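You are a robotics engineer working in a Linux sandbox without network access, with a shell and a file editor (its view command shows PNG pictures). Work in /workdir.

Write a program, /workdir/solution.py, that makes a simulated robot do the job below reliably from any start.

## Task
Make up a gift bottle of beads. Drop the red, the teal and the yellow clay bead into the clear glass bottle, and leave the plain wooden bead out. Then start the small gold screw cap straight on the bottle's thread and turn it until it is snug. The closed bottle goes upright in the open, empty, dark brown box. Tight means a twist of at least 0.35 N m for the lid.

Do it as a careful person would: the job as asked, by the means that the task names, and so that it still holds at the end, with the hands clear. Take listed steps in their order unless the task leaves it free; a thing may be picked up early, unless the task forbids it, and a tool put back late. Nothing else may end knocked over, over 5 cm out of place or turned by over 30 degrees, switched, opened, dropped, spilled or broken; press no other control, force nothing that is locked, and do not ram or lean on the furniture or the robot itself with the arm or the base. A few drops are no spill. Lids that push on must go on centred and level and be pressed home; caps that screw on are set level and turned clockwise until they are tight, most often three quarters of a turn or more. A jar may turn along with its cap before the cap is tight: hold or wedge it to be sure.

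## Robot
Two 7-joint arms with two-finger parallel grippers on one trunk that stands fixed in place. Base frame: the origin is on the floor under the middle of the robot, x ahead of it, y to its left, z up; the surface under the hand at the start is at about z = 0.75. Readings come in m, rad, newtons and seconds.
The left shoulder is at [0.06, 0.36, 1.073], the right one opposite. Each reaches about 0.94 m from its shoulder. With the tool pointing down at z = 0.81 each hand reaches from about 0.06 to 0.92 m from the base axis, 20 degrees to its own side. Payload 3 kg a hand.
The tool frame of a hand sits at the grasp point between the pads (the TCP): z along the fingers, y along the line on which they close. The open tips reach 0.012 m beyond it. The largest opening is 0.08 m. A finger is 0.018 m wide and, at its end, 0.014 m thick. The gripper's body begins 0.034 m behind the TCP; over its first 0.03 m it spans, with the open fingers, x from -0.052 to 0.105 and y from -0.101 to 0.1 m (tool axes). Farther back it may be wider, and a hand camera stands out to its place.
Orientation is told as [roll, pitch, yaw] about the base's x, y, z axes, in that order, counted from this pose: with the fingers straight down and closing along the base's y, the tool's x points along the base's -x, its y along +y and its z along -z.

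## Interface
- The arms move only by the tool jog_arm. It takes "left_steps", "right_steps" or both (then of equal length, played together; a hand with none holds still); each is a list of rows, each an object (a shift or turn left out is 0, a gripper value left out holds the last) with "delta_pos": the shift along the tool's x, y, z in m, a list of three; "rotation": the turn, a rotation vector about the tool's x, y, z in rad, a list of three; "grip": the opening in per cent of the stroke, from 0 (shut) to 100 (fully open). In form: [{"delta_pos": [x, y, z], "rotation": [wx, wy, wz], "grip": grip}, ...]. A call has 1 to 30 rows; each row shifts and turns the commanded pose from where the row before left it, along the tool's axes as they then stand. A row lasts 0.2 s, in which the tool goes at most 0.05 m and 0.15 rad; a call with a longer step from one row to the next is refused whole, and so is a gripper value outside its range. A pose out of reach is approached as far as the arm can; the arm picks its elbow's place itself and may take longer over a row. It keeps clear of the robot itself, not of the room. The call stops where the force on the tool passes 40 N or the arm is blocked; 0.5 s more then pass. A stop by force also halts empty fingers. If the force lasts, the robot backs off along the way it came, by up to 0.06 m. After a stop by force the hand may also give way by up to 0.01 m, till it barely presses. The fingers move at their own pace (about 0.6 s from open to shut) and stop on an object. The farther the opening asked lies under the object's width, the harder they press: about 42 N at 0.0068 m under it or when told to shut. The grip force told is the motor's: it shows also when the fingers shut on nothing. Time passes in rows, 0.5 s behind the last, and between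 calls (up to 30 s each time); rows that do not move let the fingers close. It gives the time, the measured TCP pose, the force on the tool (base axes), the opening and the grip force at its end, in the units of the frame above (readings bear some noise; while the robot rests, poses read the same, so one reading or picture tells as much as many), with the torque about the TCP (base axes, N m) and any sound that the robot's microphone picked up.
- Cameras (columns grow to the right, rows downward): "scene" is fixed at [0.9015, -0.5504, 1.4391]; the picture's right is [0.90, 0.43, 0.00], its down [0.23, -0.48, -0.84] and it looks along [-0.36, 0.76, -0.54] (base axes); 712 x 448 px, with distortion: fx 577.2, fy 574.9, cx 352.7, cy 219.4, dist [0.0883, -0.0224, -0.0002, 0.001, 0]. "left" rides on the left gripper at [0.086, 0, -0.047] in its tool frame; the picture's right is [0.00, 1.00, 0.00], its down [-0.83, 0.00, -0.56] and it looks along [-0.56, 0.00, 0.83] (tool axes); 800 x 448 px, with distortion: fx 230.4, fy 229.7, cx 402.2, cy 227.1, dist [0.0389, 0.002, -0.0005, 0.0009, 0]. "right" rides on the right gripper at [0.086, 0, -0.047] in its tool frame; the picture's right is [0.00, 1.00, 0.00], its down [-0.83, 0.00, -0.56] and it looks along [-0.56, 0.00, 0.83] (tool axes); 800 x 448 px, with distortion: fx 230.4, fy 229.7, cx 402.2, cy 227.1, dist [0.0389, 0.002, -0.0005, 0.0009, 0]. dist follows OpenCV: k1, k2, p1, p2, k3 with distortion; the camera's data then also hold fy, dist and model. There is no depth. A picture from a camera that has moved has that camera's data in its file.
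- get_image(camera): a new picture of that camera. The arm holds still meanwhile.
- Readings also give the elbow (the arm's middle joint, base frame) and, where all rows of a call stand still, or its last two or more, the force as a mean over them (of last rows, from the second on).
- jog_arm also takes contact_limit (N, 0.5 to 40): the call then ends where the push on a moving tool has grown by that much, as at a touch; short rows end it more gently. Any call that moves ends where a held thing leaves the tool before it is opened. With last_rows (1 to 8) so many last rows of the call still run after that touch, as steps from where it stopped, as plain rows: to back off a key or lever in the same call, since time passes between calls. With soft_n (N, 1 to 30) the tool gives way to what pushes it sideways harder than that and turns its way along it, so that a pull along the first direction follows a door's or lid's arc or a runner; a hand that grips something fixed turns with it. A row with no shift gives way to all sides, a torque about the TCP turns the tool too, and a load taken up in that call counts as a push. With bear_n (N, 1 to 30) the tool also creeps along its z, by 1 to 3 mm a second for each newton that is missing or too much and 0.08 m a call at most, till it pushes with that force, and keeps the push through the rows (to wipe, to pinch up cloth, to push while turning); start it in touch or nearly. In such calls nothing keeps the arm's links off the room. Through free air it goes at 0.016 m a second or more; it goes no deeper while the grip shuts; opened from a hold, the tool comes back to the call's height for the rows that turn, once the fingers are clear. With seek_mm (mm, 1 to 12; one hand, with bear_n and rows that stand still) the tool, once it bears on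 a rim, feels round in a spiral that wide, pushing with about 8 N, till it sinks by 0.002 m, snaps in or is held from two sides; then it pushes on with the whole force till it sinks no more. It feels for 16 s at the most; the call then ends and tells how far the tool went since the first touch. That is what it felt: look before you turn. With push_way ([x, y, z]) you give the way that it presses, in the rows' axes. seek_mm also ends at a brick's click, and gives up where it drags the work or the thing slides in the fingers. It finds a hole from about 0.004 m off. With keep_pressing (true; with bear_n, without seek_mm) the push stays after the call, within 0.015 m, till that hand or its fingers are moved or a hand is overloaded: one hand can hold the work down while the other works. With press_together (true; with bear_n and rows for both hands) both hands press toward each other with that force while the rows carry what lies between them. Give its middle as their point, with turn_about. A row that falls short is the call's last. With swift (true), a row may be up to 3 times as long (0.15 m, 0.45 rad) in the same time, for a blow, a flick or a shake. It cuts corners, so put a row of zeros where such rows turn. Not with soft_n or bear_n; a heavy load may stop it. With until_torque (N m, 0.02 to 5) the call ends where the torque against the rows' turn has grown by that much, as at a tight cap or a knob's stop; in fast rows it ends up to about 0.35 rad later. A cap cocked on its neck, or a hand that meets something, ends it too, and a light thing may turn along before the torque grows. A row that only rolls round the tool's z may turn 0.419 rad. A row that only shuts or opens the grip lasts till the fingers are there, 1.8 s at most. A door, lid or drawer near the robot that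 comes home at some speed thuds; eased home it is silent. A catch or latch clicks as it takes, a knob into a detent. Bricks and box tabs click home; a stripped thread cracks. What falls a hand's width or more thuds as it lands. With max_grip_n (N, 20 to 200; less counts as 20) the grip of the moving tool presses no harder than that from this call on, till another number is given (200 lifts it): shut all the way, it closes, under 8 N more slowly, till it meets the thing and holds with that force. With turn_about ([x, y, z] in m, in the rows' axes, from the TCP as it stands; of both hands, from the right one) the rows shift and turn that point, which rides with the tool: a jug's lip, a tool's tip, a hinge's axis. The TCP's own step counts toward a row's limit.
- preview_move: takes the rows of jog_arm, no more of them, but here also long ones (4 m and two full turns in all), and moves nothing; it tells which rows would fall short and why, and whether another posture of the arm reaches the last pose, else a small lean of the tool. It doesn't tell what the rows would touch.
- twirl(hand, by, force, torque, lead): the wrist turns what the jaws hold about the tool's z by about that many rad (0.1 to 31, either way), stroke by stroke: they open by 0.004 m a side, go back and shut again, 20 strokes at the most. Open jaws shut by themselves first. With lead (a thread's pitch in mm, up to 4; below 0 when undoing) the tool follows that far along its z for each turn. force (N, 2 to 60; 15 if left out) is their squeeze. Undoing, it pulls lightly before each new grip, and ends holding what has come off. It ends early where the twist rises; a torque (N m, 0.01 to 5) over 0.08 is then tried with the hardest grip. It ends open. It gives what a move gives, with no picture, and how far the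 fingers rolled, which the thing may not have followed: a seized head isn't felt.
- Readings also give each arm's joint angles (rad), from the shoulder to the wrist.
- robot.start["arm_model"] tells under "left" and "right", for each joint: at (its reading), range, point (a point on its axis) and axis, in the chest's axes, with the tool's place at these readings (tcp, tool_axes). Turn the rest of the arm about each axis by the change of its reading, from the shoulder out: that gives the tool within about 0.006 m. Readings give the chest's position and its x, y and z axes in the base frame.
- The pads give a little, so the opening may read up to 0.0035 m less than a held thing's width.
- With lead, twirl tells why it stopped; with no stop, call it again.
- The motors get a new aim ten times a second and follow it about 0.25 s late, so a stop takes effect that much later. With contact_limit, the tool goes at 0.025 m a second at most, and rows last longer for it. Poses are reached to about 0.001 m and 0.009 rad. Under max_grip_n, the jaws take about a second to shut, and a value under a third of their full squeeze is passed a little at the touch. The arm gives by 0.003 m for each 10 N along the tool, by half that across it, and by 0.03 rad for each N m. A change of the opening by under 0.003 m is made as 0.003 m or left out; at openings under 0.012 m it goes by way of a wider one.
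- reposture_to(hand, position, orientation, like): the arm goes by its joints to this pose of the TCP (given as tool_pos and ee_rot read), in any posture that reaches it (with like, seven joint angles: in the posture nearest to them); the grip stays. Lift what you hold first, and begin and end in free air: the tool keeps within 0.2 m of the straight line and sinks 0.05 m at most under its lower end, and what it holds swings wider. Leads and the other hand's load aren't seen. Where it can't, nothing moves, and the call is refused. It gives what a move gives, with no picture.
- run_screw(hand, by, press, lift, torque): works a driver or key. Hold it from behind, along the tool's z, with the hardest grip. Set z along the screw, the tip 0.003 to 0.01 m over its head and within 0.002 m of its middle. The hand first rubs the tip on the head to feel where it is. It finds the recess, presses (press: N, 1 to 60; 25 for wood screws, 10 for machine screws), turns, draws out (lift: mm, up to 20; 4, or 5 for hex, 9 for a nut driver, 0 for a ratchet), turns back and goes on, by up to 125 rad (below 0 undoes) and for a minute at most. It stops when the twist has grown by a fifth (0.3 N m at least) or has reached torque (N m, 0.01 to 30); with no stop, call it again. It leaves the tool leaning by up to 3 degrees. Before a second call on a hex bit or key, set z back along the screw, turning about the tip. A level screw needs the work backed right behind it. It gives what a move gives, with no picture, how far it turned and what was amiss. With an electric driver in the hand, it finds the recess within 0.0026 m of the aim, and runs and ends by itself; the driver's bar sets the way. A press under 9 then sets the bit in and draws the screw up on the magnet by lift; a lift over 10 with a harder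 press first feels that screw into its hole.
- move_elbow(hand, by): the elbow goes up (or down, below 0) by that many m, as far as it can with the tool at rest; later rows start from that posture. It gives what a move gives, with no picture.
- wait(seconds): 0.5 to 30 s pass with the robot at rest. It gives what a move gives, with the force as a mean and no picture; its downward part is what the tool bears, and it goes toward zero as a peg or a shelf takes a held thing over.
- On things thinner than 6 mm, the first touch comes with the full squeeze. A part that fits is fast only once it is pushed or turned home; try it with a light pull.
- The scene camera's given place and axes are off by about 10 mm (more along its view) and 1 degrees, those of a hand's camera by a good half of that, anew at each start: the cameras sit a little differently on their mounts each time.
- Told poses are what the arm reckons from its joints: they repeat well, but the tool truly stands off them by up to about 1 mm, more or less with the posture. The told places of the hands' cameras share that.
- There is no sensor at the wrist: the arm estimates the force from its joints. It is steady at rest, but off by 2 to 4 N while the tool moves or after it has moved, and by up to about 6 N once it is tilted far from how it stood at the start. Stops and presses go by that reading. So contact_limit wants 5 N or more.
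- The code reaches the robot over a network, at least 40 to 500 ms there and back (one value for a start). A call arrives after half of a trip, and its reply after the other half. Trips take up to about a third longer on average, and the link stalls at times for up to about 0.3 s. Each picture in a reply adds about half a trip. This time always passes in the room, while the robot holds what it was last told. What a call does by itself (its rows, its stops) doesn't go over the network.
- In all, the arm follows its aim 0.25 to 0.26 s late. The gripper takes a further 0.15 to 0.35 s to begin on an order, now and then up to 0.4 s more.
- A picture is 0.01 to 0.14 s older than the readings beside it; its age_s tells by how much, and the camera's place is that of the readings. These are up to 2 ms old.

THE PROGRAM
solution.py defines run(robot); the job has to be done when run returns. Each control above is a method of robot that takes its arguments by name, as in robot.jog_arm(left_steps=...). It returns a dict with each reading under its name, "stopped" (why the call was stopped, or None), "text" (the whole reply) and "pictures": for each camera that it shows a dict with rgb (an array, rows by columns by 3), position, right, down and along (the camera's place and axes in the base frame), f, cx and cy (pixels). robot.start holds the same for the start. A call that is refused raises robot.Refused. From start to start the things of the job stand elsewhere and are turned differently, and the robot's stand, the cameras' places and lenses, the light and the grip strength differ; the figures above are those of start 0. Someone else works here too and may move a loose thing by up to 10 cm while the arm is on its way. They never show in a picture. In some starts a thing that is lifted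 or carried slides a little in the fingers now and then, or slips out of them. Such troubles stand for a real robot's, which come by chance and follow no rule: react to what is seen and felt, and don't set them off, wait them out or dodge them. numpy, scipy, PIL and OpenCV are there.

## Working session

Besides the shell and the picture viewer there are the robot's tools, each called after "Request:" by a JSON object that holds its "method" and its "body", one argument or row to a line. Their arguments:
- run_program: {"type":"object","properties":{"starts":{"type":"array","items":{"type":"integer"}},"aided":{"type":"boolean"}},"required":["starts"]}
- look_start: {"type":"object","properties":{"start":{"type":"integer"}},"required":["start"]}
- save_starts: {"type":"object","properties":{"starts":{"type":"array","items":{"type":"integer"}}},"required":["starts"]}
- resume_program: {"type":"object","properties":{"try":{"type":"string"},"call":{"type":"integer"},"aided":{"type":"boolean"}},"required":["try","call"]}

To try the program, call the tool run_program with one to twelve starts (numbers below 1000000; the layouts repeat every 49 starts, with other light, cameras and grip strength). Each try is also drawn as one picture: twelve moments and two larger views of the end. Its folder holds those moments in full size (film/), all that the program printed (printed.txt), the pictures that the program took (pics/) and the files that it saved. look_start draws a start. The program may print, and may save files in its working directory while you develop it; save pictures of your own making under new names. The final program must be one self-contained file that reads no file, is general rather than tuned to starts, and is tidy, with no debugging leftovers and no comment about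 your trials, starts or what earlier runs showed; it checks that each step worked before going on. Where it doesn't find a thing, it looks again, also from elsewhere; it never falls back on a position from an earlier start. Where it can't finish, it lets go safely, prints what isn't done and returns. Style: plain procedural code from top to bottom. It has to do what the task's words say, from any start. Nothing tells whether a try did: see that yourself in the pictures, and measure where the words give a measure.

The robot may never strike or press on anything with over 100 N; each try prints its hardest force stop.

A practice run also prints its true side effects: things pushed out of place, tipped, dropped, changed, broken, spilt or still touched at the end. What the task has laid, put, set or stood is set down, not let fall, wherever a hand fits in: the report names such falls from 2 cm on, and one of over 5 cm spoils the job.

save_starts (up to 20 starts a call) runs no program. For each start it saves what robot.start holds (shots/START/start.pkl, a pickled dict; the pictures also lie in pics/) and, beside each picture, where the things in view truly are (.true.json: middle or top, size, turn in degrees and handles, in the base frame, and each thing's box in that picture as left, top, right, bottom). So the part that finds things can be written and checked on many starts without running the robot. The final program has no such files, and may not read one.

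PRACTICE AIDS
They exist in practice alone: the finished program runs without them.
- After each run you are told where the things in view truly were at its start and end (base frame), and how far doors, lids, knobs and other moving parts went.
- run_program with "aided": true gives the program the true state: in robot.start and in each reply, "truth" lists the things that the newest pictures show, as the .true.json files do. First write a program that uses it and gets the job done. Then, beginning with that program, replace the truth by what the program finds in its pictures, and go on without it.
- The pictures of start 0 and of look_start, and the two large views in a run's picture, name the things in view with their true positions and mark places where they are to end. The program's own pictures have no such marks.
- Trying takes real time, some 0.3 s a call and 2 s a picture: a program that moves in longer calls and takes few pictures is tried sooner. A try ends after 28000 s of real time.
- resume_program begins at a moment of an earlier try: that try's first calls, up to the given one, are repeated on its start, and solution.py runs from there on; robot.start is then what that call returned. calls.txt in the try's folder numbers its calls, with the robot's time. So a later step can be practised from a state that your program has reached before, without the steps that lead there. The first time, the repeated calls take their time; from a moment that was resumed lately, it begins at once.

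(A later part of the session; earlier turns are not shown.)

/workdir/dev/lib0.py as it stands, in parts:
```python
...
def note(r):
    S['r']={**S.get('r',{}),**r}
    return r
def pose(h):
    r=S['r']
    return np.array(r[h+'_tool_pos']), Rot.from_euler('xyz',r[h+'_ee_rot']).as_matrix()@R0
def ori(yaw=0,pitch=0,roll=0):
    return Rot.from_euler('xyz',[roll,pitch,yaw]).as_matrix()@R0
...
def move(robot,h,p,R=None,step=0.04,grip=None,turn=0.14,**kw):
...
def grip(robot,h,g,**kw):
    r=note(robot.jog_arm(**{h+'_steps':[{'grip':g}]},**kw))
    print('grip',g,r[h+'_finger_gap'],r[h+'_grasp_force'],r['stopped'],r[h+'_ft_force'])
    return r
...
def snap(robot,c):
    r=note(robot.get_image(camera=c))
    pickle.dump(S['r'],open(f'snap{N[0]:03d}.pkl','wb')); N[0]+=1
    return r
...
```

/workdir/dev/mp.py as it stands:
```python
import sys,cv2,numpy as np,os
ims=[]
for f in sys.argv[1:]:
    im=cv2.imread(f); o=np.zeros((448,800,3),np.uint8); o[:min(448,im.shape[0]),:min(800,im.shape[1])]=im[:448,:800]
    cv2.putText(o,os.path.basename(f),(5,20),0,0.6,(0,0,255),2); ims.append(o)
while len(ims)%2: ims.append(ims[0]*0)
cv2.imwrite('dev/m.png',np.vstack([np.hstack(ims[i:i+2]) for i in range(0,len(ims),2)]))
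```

Request:
{"method": "resume_program", "body": {
  "try": "009_start3",
  "call": 68,
  "aided": true
}}

```text
start 3: the program ran to its end; ended at 160 s after 38 calls; force stops 0; side effects: gift bottle is still touched; picture: runs/011_start3/film.png
truly, at the start (base frame, m): clay bead middle [0.604, -0.156, 0.758], turned -33.0 degrees; gift bottle middle [0.624, -0.056, 0.814], turned -56.0 degrees; clay bead middle [0.565, -0.164, 0.758], turned 167.0 degrees; clay bead middle [0.68, -0.149, 0.758], turned 39.0 degrees; kraft gift box inside top [0.617, 0.254, 0.752], turned 121.0 degrees; wood bead middle [0.59, -0.33, 0.758], turned 0.0 degrees
truly, at the end (base frame, m): clay bead middle [0.621, -0.032, 0.765], turned -169.0 degrees; gift bottle middle [0.624, -0.054, 0.815], turned -65.0 degrees; clay bead middle [0.626, -0.051, 0.763], turned 85.0 degrees; clay bead middle [0.612, -0.067, 0.764], turned -59.0 degrees; kraft gift box inside top [0.617, 0.254, 0.752], turned 121.0 degrees; lid middle [0.624, -0.056, 0.874], turned -106.0 degrees; badge front middle [0.82, -0.08, 0.754], turned -90.0 degrees; badge back middle [0.82, -0.16, 0.753], turned -90.0 degrees; badge front middle [0.88, -0.08, 0.754], turned -90.0 degrees; wood bead middle [0.59, -0.33, 0.758], turned 0.0 degrees; wooden plaque middle [0.815, 0.165, 0.756], turned -90.0 degrees; wooden rosette middle [0.91, 0.04, 0.754], turned -90.0 degrees; kraft gift box middle [0.617, 0.254, 0.765], turned 121.0 degrees; badge front middle [0.94, -0.08, 0.754], turned -90.0 degrees; separated paint bottle middle [0.895, 0.2, 0.8], turned -90.0 degrees; glue gun base power switch middle [1.028, 0.06, 0.766], turned to -7.0 degrees (shut -7.0, open 7.0)
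truly, parts that move: glue gun base power switch turns from -7 (shut) to 7 (open) degrees: -7 at the start, -7 to -7 on the way, -7 at the end
1.2, -0.3, -0.1] Tz 0.34 -0.59 0.0388 33.7 []
  L [0.6239, -0.0568, 0.8824] -0.864 [0.0, 1.3, -1.2] Tz 0.24 -0.52 0.0388 33.4 []
      [('gift bottle', -58.0, [0.624, -0.056, 0.814]), ('lid', -87.0, [0.624, -0.056, 0.874])]
  L [0.6239, -0.0568, 0.8824] -0.908 [-0.1, 1.4, -1.1] Tz 0.23 -0.46 0.0388 33.0 []
  L [0.6239, -0.0568, 0.8824] -0.942 [-0.3, 0.0, -0.3] Tz 0.29 -0.4 0.0388 32.5 []
      [('gift bottle', -57.0, [0.624, -0.056, 0.814]), ('lid', -87.0, [0.624, -0.056, 0.874])]
  L [0.624, -0.0568, 0.8824] -0.988 [1.1, -0.7, -0.1] Tz 0.14 -0.3 0.0384 32.7 []
  L [0.6239, -0.0568, 0.8824] -1.021 [0.0, 0.3, -1.7] Tz 0.17 -0.38 0.0384 31.4 []
      [('gift bottle', -57.0, [0.624, -0.056, 0.814]), ('lid', -87.0, [0.624, -0.057, 0.874])]
  L [0.6238, -0.0567, 0.8824] -1.059 [-3.0, 0.3, -2.4] Tz 0.31 -0.44 0.0384 31.4 []
  L [0.6239, -0.0567, 0.8824] -1.094 [1.8, 1.8, -1.3] Tz 0.43 -0.57 0.0384 31.1 []
      [('gift bottle', -58.0, [0.624, -0.056, 0.814]), ('lid', -89.0, [0.624, -0.057, 0.874])]
  L [0.624, -0.0565, 0.8823] -1.138 [0.1, 2.8, -2.0] Tz 0.54 -0.59 0.0384 31.4 []
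  L [0.6241, -0.0565, 0.8823] -1.178 [0.9, -0.1, -0.2] Tz 0.5 -0.63 0.0384 31.9 []
      [('gift bottle', -58.0, [0.624, -0.056, 0.814]), ('lid', -92.0, [0.624, -0.056, 0.874])]
  L [0.6242, -0.0566, 0.8824] -1.22 [0.5, 4.1, -1.9] Tz 0.37 -0.48 0.0384 31.5 []
  L [0.6243, -0.0561, 0.8826] -1.262 [1.6, 3.0, -0.6] Tz 0.38 -0.38 0.0384 31.2 []
      [('gift bottle', -62.0, [0.624, -0.054, 0.815]), ('lid', -97.0, [0.624, -0.056, 0.874])]
  L [0.6241, -0.0564, 0.8828] -1.302 [2.3, 4.2, -0.7] Tz 0.35 -0.31 0.0384 31.5 []
  L [0.6242, -0.0566, 0.8828] -1.333 [1.3, 3.8, -0.9] Tz 0.5 -0.59 0.0384 31.8 []
      [('gift bottle', -66.0, [0.624, -0.054, 0.815]), ('lid', -101.0, [0.624, -0.056, 0.874])]
grip 65 0.0524 0.1 None [-0.7, 2.3, 0.6]
  L [0.6242, -0.0568, 0.8829] -1.351 [-0.7, 2.3, 0.6] Tz -0.05 -0.12 0.0524 0.1 []
      [('gift bottle', -65.0, [0.624, -0.053, 0.815]), ('lid', -99.0, [0.624, -0.055, 0.874])]
  L [0.6242, -0.0565, 0.8823] -1.904 [0.4, 1.0, -0.6] Tz 0.09 0.14 0.0585 0.1 ['fingers rolled: 1.257', 'strokes: 2', 'stopped: the twist at the wrist rose to the torque asked for']
      [('gift bottle', -65.0, [0.624, -0.054, 0.815]), ('lid', -103.0, [0.624, -0.056, 0.874])]
  L [0.6232, -0.0557, 0.8826] 2.883 [1.8, 4.6, -0.9] Tz -0.1 -0.16 0.0585 0.1 ['fingers rolled: 1.501', 'strokes: 2']
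      [('gift bottle', -65.0, [0.624, -0.054, 0.815]), ('lid', -106.0, [0.624, -0.056, 0.874])]
```

```bash
cd /workdir; d=$(ls -d runs/* | tail -1); echo $d; cut -c1-230 $d/printed.txt | head -24
```

```text
runs/011_start3
  L [0.625, -0.0568, 0.8789] 2.512 [3.1, 0.4, 6.8] Tz 0.55 -0.56 0.0384 31.3 []
      [('gift bottle', -57.0, [0.624, -0.056, 0.814]), ('lid', -87.0, [0.624, -0.056, 0.874])]
  L [0.6247, -0.0561, 0.879] 2.51 [3.2, -0.3, 2.1] Tz 0.54 -0.55 0.0384 30.9 []
      [('gift bottle', -57.0, [0.624, -0.055, 0.814]), ('lid', -87.0, [0.624, -0.055, 0.874])]
grip 65 0.0524 0.0 None [2.4, 1.8, 2.6]
  L [0.6233, -0.0562, 0.8791] 2.49 [2.4, 1.8, 2.6] Tz 0.0 -0.09 0.0524 0.0 []
      [('gift bottle', -57.0, [0.623, -0.055, 0.815]), ('lid', -86.0, [0.623, -0.057, 0.874])]
  L [0.6236, -0.0564, 0.8775] -0.787 [1.2, 0.1, -0.2] Tz 0.13 0.03 0.0524 0.1 []
      [('gift bottle', -57.0, [0.624, -0.056, 0.814]), ('lid', -86.0, [0.624, -0.057, 0.874])]
left -> [ 0.6243 -0.0572  0.882 ] err [-0.6  0.4  0. ] rot [ 0.002 -0.001 -0.009] F [-1.6, -0.2, -1.3] T [-0.13, -0.22, -0.14] gap 0.0524 q [0.618, 0.682, 0.023, 1.567, -0.016, 0.895, -0.15]
  L [0.6237, -0.0568, 0.882] -0.796 [-1.6, -0.2, -1.3] Tz -0.14 0.04 0.0524 0.0 []
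grip 0 0.0388 32.6 None [-1.3, -0.3, -0.4]
  L [0.6237, -0.0568, 0.8824] -0.796 [-1.3, -0.3, -0.4] Tz -0.11 0.01 0.0388 32.6 []
      [('gift bottle', -57.0, [0.624, -0.056, 0.814]), ('lid', -86.0, [0.624, -0.057, 0.874])]
  L [0.6239, -0.0568, 0.8824] -0.819 [-1.2, -0.3, -0.1] Tz 0.34 -0.59 0.0388 33.7 []
  L [0.6239, -0.0568, 0.8824] -0.864 [0.0, 1.3, -1.2] Tz 0.24 -0.52 0.0388 33.4 []
      [('gift bottle', -58.0, [0.624, -0.056, 0.814]), ('lid', -87.0, [0.624, -0.056, 0.874])]
  L [0.6239, -0.0568, 0.8824] -0.908 [-0.1, 1.4, -1.1] Tz 0.23 -0.46 0.0388 33.0 []
  L [0.6239, -0.0568, 0.8824] -0.942 [-0.3, 0.0, -0.3] Tz 0.29 -0.4 0.0388 32.5 []
      [('gift bottle', -57.0, [0.624, -0.056, 0.814]), ('lid', -87.0, [0.624, -0.056, 0.874])]
  L [0.624, -0.0568, 0.8824] -0.988 [1.1, -0.7, -0.1] Tz 0.14 -0.3 0.0384 32.7 []
  L [0.6239, -0.0568, 0.8824] -1.021 [0.0, 0.3, -1.7] Tz 0.17 -0.38 0.0384 31.4 []
      [('gift bottle', -57.0, [0.624, -0.056, 0.814]), ('lid', -87.0, [0.624, -0.057, 0.874])]
  L [0.6238, -0.0567, 0.8824] -1.059 [-3.0, 0.3, -2.4] Tz 0.31 -0.44 0.0384 31.4 []
```

```bash
cd /workdir; cat > dev/e8.py <<'E'
def tr(robot,c='left'):
    r=snap(robot,c); print('     ',[(t['name'],t['yaw'],t.get('centre'),t.get('tilt')) for t in r['truth'] if t['name'] in('lid','gift bottle','kraft gift box')])
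def run(robot):
    note(robot.start); note(robot.wait(seconds=0.5))
    h='left'
    note(robot.jog_arm(left_steps=[{'delta_pos':[0,0,-0.03],'grip':80}]*2))
    note(robot.jog_arm(left_steps=[{'rotation':[0,0,-0.3]}]*10))
    grip(robot,'right',100)
    note(robot.jog_arm(right_steps=[{'delta_pos':[0.002,0,-0.02]}]*4))
    p,R=pose('right')
    move(robot,'right',p+[0,-0.05,0.15])
    tr(robot)
    B=np.array([0.624,-0.0545,0])
    move(robot,h,B+[0,0,0.92],ori(-0.5))
    move(robot,h,B+[0,0,0.873],step=0.02)
    grip(robot,h,0)
    move(robot,h,B+[0,0,0.873+0.04],step=0.01)
    X=np.array([0.617,0.254,0]); a=np.radians(121); s=np.array([-np.sin(a),np.cos(a),0])
    move(robot,h,X+[0,0,0.913],ori(-0.5),step=0.02)
    tr(robot); snap(robot,'scene')
    for off in (0.0,0.002,0.003,0.0045,-0.004):
        move(robot,h,X+off*s+[0,0,0.913],ori(-0.5),step=0.02)
        move(robot,h,X+off*s+[0,0,0.868],ori(-0.5),step=0.004,contact_limit=6)
        tr(robot)
        move(robot,h,X+off*s+[0,0,0.913],ori(-0.5),step=0.01)
        tr(robot)
E
cat dev/lib0.py dev/e8.py > solution.py; tail -2 runs/011_start3/calls.txt
```

```text
105 159.4 s twirl
106 159.5 s get_image
```

Request:
{"method": "resume_program", "body": {
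  "try": "011_start3",
  "call": 105,
  "aided": true
}}

```text
start 3: the program ran to its end; ended at 203 s after 39 calls; force stops 0; side effects: gift bottle/cap is still touched; picture: runs/012_start3/film.png
truly, at the start (base frame, m): clay bead middle [0.604, -0.156, 0.758], turned -33.0 degrees; gift bottle middle [0.624, -0.056, 0.814], turned -56.0 degrees; clay bead middle [0.565, -0.164, 0.758], turned 167.0 degrees; clay bead middle [0.68, -0.149, 0.758], turned 39.0 degrees; kraft gift box inside top [0.617, 0.254, 0.752], turned 121.0 degrees; wood bead middle [0.59, -0.33, 0.758], turned 0.0 degrees
truly, at the end (base frame, m): clay bead middle [0.617, 0.276, 0.804], turned -168.0 degrees; gift bottle middle [0.621, 0.256, 0.854], turned -65.0 degrees; clay bead middle [0.622, 0.258, 0.802], turned 85.0 degrees; clay bead middle [0.608, 0.242, 0.804], turned -60.0 degrees; kraft gift box inside top [0.619, 0.255, 0.752], turned 121.0 degrees; lid middle [0.621, 0.256, 0.914], turned -105.0 degrees; kraft gift box middle [0.619, 0.255, 0.765], turned 121.0 degrees; wood bead middle [0.59, -0.33, 0.758], turned 0.0 degrees; wooden plaque middle [0.815, 0.165, 0.756], turned -90.0 degrees; filled resin mould middle [0.82, 0.42, 0.758], turned -90.0 degrees; separated paint bottle middle [0.895, 0.2, 0.8], turned -90.0 degrees; badge back middle [0.82, -0.16, 0.753], turned -90.0 degrees; badge front middle [0.82, -0.08, 0.754], turned -90.0 degrees; separated paint bottle middle [0.94, 0.25, 0.8], turned -90.0 degrees; plain card middle [0.85, -0.27, 0.75], turned -90.0 degrees; badge back middle [0.88, -0.16, 0.753], turned -90.0 degrees
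truly, parts that move: glue gun base power switch turns from -7 (shut) to 7 (open) degrees: -7 at the start, -7 to -7 on the way, -7 at the end
0.816], 0), ('lid', -106.0, [0.615, 0.252, 0.876], 0), ('kraft gift box', 121.0, [0.617, 0.254, 0.765], 0)]
left -> [0.6144 0.2525 0.913 ] err [ 0.1  0.  -0.2] rot [ 0.003 -0.001 -0.003] F [1.0, -0.6, -1.9] T [0.1, -0.03, -0.19] gap 0.0388 q [0.157, 0.267, 0.037, 2.161, -0.019, 0.712, -0.297]
      [('gift bottle', -65.0, [0.615, 0.253, 0.855], 1), ('lid', -106.0, [0.614, 0.253, 0.914], 1), ('kraft gift box', 121.0, [0.617, 0.254, 0.765], 0)]
left -> [0.6131 0.2517 0.913 ] err [-0.4 -0.2  0.5] rot [-0.003 -0.006 -0.003] F [0.5, 1.2, -3.2] T [-0.12, -0.07, -0.11] gap 0.0388 q [0.155, 0.26, 0.038, 2.171, -0.01, 0.703, -0.302]
STOP stopped in row 6 (left hand): the force on the tool changed by as much as was asked; the commanded pose now lies on the row's line, as far along as the tool got
left -> [0.6131 0.2517 0.868 ] err [ 0.5 -0.1 30. ] rot [-0.003 -0.006 -0.003] F [1.4, -0.3, -2.4] T [-0.11, -0.03, 0.0] gap 0.0388 q [0.154, 0.291, 0.038, 2.173, -0.014, 0.67, -0.3]
      [('gift bottle', -65.0, [0.614, 0.252, 0.84], 0), ('lid', -106.0, [0.613, 0.252, 0.899], 0), ('kraft gift box', 121.0, [0.617, 0.254, 0.765], 0)]
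left -> [0.6131 0.2517 0.913 ] err [-0.5  0.1  0.4] rot [-0.001  0.004  0.006] F [-0.7, 0.6, -3.0] T [-0.08, -0.18, -0.01] gap 0.0388 q [0.155, 0.264, 0.038, 2.162, -0.012, 0.719, -0.293]
      [('gift bottle', -65.0, [0.612, 0.252, 0.855], 0), ('lid', -105.0, [0.613, 0.252, 0.915], 0), ('kraft gift box', 121.0, [0.617, 0.254, 0.765], 0)]
left -> [0.6204 0.2561 0.913 ] err [-0.4  0.2 -0.6] rot [ 0.003 -0.001 -0.003] F [-0.6, 1.4, -2.3] T [-0.18, -0.1, -0.07] gap 0.0388 q [0.15, 0.279, 0.035, 2.143, -0.021, 0.717, -0.305]
STOP stopped in row 12 (left hand): the force on the tool changed by as much as was asked; the commanded pose now lies on the row's line, as far along as the tool got
left -> [0.6204 0.2561 0.868 ] err [-0.2  0.2  6.4] rot [ 0.003 -0.001 -0.004] F [0.1, 2.1, -0.5] T [-0.35, -0.04, -0.05] gap 0.0388 q [0.15, 0.354, 0.033, 2.152, -0.026, 0.635, -0.302]
      [('gift bottle', -65.0, [0.62, 0.257, 0.816], 1), ('lid', -106.0, [0.62, 0.256, 0.876], 1), ('kraft gift box', 121.0, [0.619, 0.255, 0.765], 0)]
left -> [0.6204 0.2561 0.913 ] err [ 0.3 -0.1 -0.6] rot [-0.002  0.003  0.006] F [0.6, 2.3, -2.4] T [-0.3, 0.0, 0.01] gap 0.0388 q [0.145, 0.281, 0.038, 2.138, -0.012, 0.724, -0.304]
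      [('gift bottle', -65.0, [0.621, 0.256, 0.854], 0), ('lid', -105.0, [0.621, 0.256, 0.914], 0), ('kraft gift box', 121.0, [0.619, 0.255, 0.765], 0)]
```

```bash
cd /workdir; d=$(ls -d runs/* | tail -1); echo $d; cut -c1-200 $d/printed.txt | head -24;  python3 dev/mp.py $(ls $d/pics/*.png | grep -v /000_ | sed -n '1p;2p;3p;4p;8p;10p')
```

```text
runs/012_start3
grip 100 0.0799 0.0 None [1.2, -2.3, -0.1]
right -> [ 0.5952 -0.1844  0.9636] err [ 0.8 -1.1 -0.5] rot [-0.002  0.004 -0.001] F [2.1, -2.4, -1.5] T [0.03, 0.03, -0.02] gap 0.0799 q [0.04, 0.312, -0.051, 2.342, 1.869, 1.401, 0.48]
      [('gift bottle', -65.0, [0.625, -0.052, 0.814], 0), ('lid', -106.0, [0.625, -0.052, 0.873], 0), ('kraft gift box', 121.0, [0.617, 0.254, 0.765], 0)]
left -> [ 0.624  -0.0545  0.92  ] err [-0.4 -0.6  0.8] rot [ 0.002 -0.001  0.001] F [0.5, 1.5, -1.7] T [-0.28, -0.05, 0.06] gap 0.0636 q [0.539, 0.625, 0.117, 1.566, -0.086, 0.958, 0.185]
left -> [ 0.624  -0.0545  0.873 ] err [-0.7  0.3 -0.1] rot [ 0.    -0.     0.002] F [0.0, 2.0, -1.2] T [-0.27, -0.11, -0.01] gap 0.0636 q [0.543, 0.693, 0.11, 1.581, -0.094, 0.874, 0.192]
grip 0 0.0388 33.3 None [-0.6, 1.6, -0.5]
left -> [ 0.624  -0.0545  0.913 ] err [ 0.4  0.4 -0.3] rot [-0.    -0.    -0.002] F [-1.1, 2.1, -3.9] T [-0.33, -0.3, -0.11] gap 0.0388 q [0.538, 0.637, 0.117, 1.566, -0.087, 0.946, 0.187]
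left -> [0.617 0.254 0.913] err [ 1.4 -0.7 -0.1] rot [ 0.002 -0.001  0.001] F [0.1, 1.1, -1.9] T [-0.23, -0.27, 0.04] gap 0.0388 q [0.162, 0.276, 0.026, 2.147, -0.012, 0.719, -0.302]
      [('gift bottle', -65.0, [0.619, 0.254, 0.855], 0), ('lid', -106.0, [0.618, 0.254, 0.914], 0), ('kraft gift box', 121.0, [0.617, 0.254, 0.765], 0)]
left -> [0.617 0.254 0.913] err [ 0.  -0.4  0.2] rot [ 0.002 -0.001  0.001] F [0.5, -0.1, -3.3] T [-0.07, -0.19, -0.01] gap 0.0388 q [0.162, 0.272, 0.026, 2.152, -0.012, 0.717, -0.3]
STOP stopped in row 12 (left hand): the force on the tool changed by as much as was asked; the commanded pose now lies on the row's line, as far along as the tool got
left -> [0.617 0.254 0.868] err [-0.2  0.   6.2] rot [ 0.002 -0.001  0.001] F [1.1, 0.7, -2.5] T [-0.21, 0.04, 0.15] gap 0.0388 q [0.162, 0.347, 0.026, 2.161, -0.017, 0.634, -0.298]
      [('gift bottle', -65.0, [0.617, 0.255, 0.816], 0), ('lid', -106.0, [0.617, 0.254, 0.876], 0), ('kraft gift box', 121.0, [0.617, 0.254, 0.765], 0)]
left -> [0.617 0.254 0.913] err [-0.5 -0.2 -0.1] rot [-0.006 -0.    -0.006] F [0.7, -0.1, -2.2] T [-0.08, 0.1, -0.08] gap 0.0388 q [0.154, 0.271, 0.033, 2.155, -0.005, 0.716, -0.316]
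      [('gift bottle', -65.0, [0.617, 0.254, 0.855], 0), ('lid', -106.0, [0.617, 0.254, 0.914], 0), ('kraft gift box', 121.0, [0.617, 0.254, 0.765], 0)]
left -> [0.6153 0.253  0.913 ] err [0.5 0.  0.2] rot [0.001 0.005 0.003] F [-0.6, 2.3, -4.6] T [-0.35, 0.03, -0.13] gap 0.0388 q [0.161, 0.271, 0.031, 2.152, -0.012, 0.724, -0.298]
STOP stopped in row 12 (left hand): the force on the tool changed by as much as was asked; the commanded pose now lies on the row's line, as far along as the tool got
left -> [0.6153 0.253  0.868 ] err [0.5 0.2 6.2] rot [-0.002 -0.007  0.003] F [0.4, 1.1, -2.0] T [-0.19, -0.06, 0.11] gap 0.0388 q [0.159, 0.344, 0.03, 2.169, -0.016, 0.621, -0.297]
      [('gift bottle', -65.0, [0.616, 0.254, 0.816], 1), ('lid', -106.0, [0.616, 0.254, 0.876], 1), ('kraft gift box', 121.0, [0.617, 0.254, 0.765], 0)]
left -> [0.6153 0.253  0.913 ] err [-0.3  0.4  0.2] rot [-0.     0.004 -0.004] F [-0.4, 2.4, -3.8] T [-0.38, -0.17, -0.11] gap 0.0388 q [0.155, 0.269, 0.035, 2.157, -0.014, 0.721, -0.307]
      [('gift bottle', -65.0, [0.615, 0.254, 0.855], 0), ('lid', -106.0, [0.615, 0.254, 0.914], 0), ('kraft gift box', 121.0, [0.617, 0.254, 0.765], 0)]
left -> [0.6144 0.2525 0.913 ] err [ 0.2 -0.6 -0.4] rot [-0.     0.004  0.003] F [-1.1, 2.7, -2.4] T [-0.42, -0.2, -0.12] gap 0.0388 q [0.159, 0.271, 0.035, 2.155, -0.014, 0.719, -0.295]
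STOP stopped in row 12 (left hand): the force on the tool changed by as much as was asked; the commanded pose now lies on the row's line, as far along as the tool got
left -> [0.6144 0.2525 0.868 ] err [ 0.2 -0.4  6.3] rot [0.001 0.005 0.003] F [-1.7, 2.0, -2.8] T [-0.22, -0.47, 0.06] gap 0.0388 q [0.157, 0.344, 0.033, 2.164, -0.019, 0.637, -0.291]
```

View /workdir/dev/m.png

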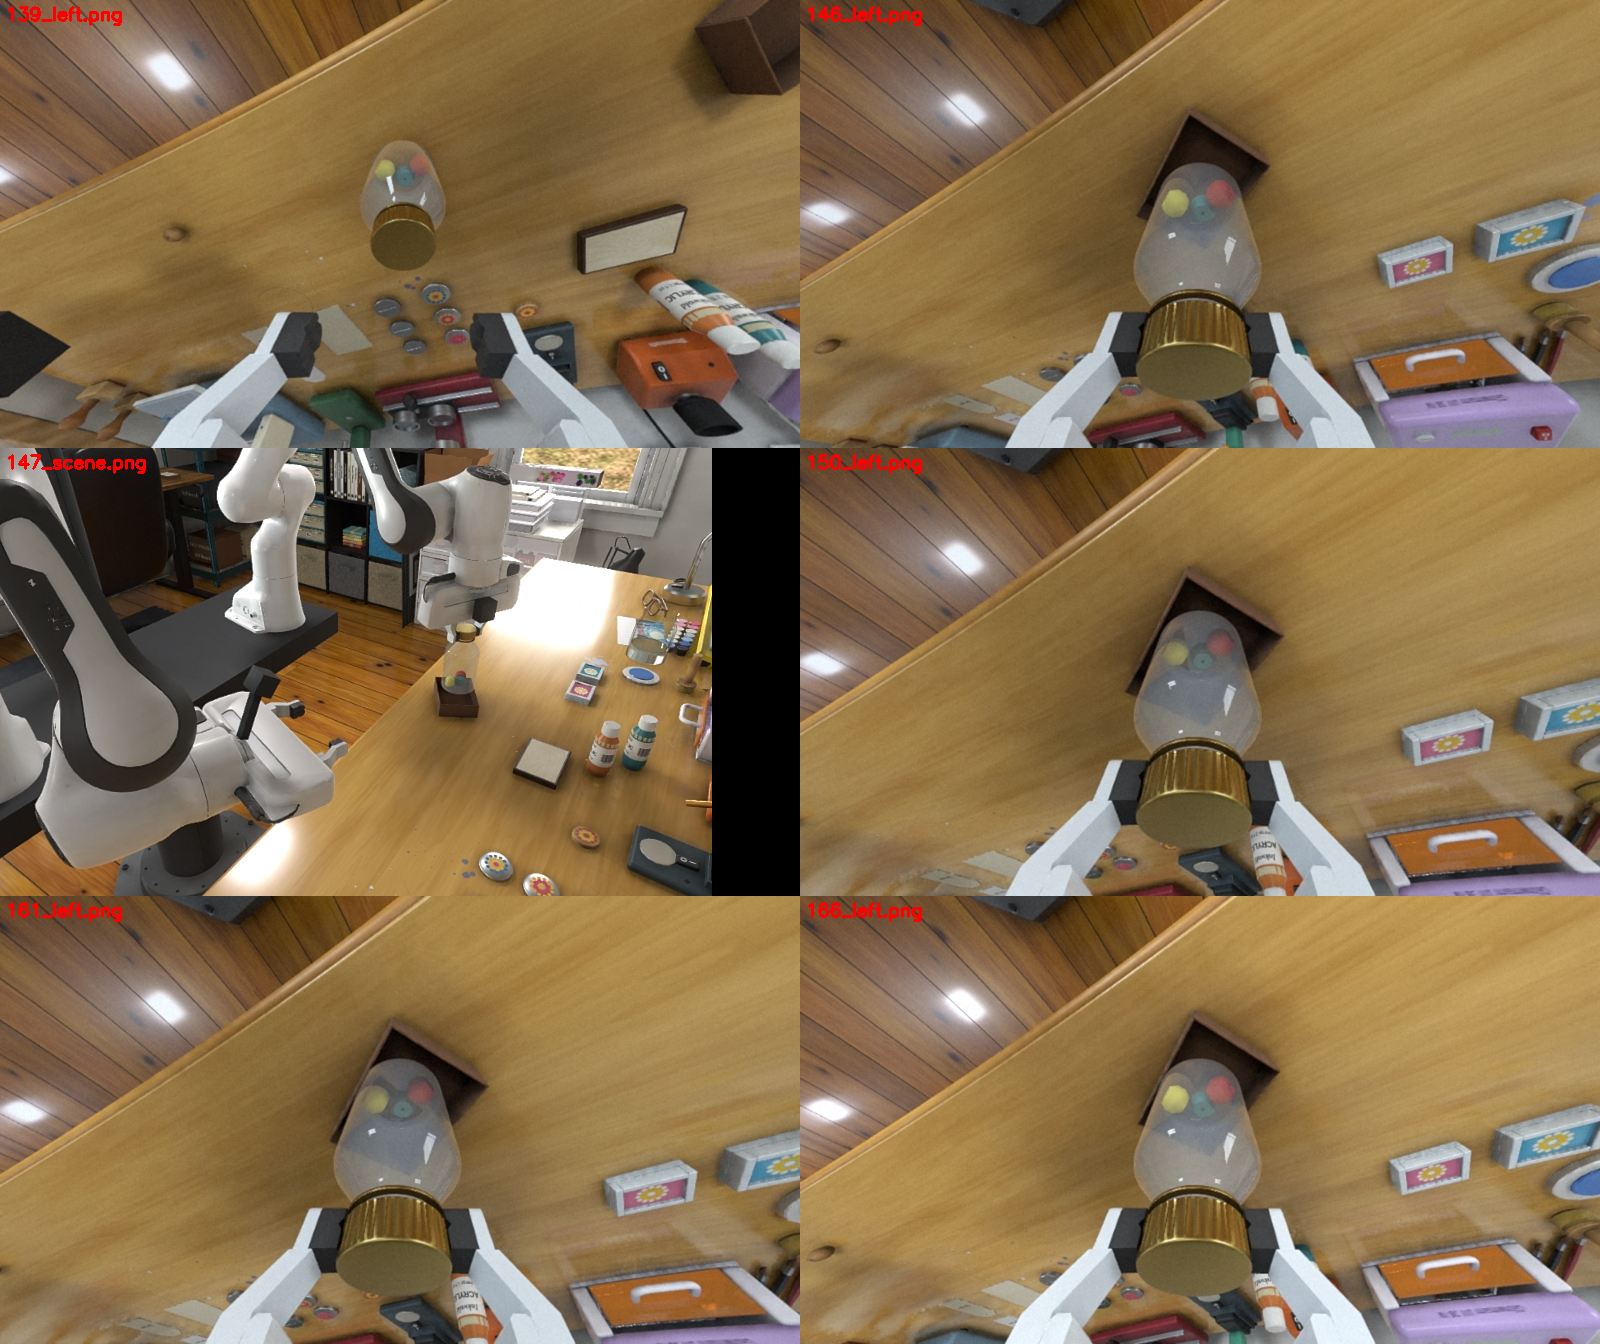

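```bash
cd /workdir; cat > dev/collect.py <<'E'
import numpy as np, cv2, pickle
from scipy.spatial.transform import Rotation as Rot
R0=np.diag([-1.,1,-1]); SIDE={'left':1,'right':-1}
S={}; AIM={}; LOG=[]
def axes(yaw,lean): return Rot.from_euler('yz',[-lean,yaw]).as_matrix()@R0
def move(robot,h,goal,grip=None):
    a=AIM[h]; b=np.array(goal,float); d=b-a
    n=int(np.ceil(max(np.linalg.norm(d[:3])/0.04,np.hypot(d[3],d[4])/0.14,1)))
    rows=[]
    for i in range(n):
        Ra=axes(*(a+d*i/n)[3:]); Rb=axes(*(a+d*(i+1)/n)[3:])
        rows.append({'delta_pos':(Ra.T@d[:3]/n).tolist(),'rotation':Rot.from_matrix(Ra.T@Rb).as_rotvec().tolist()})
        if grip is not None: rows[-1]['grip']=grip
    for i in range(0,n,30):
        r=robot.jog_arm(**{h+'_steps':rows[i:i+30]}); S.update(r)
    AIM[h]=b
    e=np.array(r[h+'_tool_pos'])-b[:3]; R=Rot.from_euler('xyz',r[h+'_ee_rot']).as_matrix()@R0
    print(h,b.round(3),'err',(e*1e3).round(1),Rot.from_matrix(R@axes(*b[3:]).T).as_rotvec().round(3),r[h+'_joint angles'],r['stopped'],[k for k in r if 'reach' in k])
def snap(robot,h,tag):
    r=robot.get_image(camera=h)
    LOG.append(dict(tag=tag,hand=h,cam=r['pictures'][h],truth=r['truth'],pos=S[h+'_tool_pos'],rot=S[h+'_ee_rot'],gap=S[h+'_finger_gap']))
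def park(robot,h): move(robot,h,[0.45,0.4*SIDE[h],1.1,0,0],100)
def run(robot):
    S.update(robot.start)
    for h in SIDE: AIM[h]=np.r_[S[h+'_tool_pos'],0,0]
    for h in SIDE: park(robot,h)
    for h,s in SIDE.items():
        for g in ([0.56,0.32*s,1.06,0,0],[0.60,0.22*s,0.98,0.9*s,0],[0.62,0.10*s,0.98,-0.9*s,0],[0.60,0.0,1.06,0,0]):
            move(robot,h,g); snap(robot,h,'survey')
        park(robot,h)
    th={}
    for l in LOG:
        for t in l['truth']:
            if t['name'] in('clay bead','lid','gift bottle','kraft gift box'): th[(t['name'],tuple(t['centre']))]=t
    for h,s in SIDE.items():
        for (n,c),t in th.items():
            if (c[1]>-0.05)!=(s>0): continue
            d=np.array(c[:2])-[0.06,0.36*s]; lean=float(np.clip((np.linalg.norm(d)-0.77)/0.18,0,0.5)); yaw=np.arctan2(d[1],d[0])
            move(robot,h,[*(np.array(c[:2])-0.03*d/np.linalg.norm(d)),0.93,yaw,lean]); snap(robot,h,n)
        park(robot,h)
    pickle.dump(LOG,open('log.pkl','wb'))
E
cp dev/collect.py solution.py
```

```text
(no output)
```

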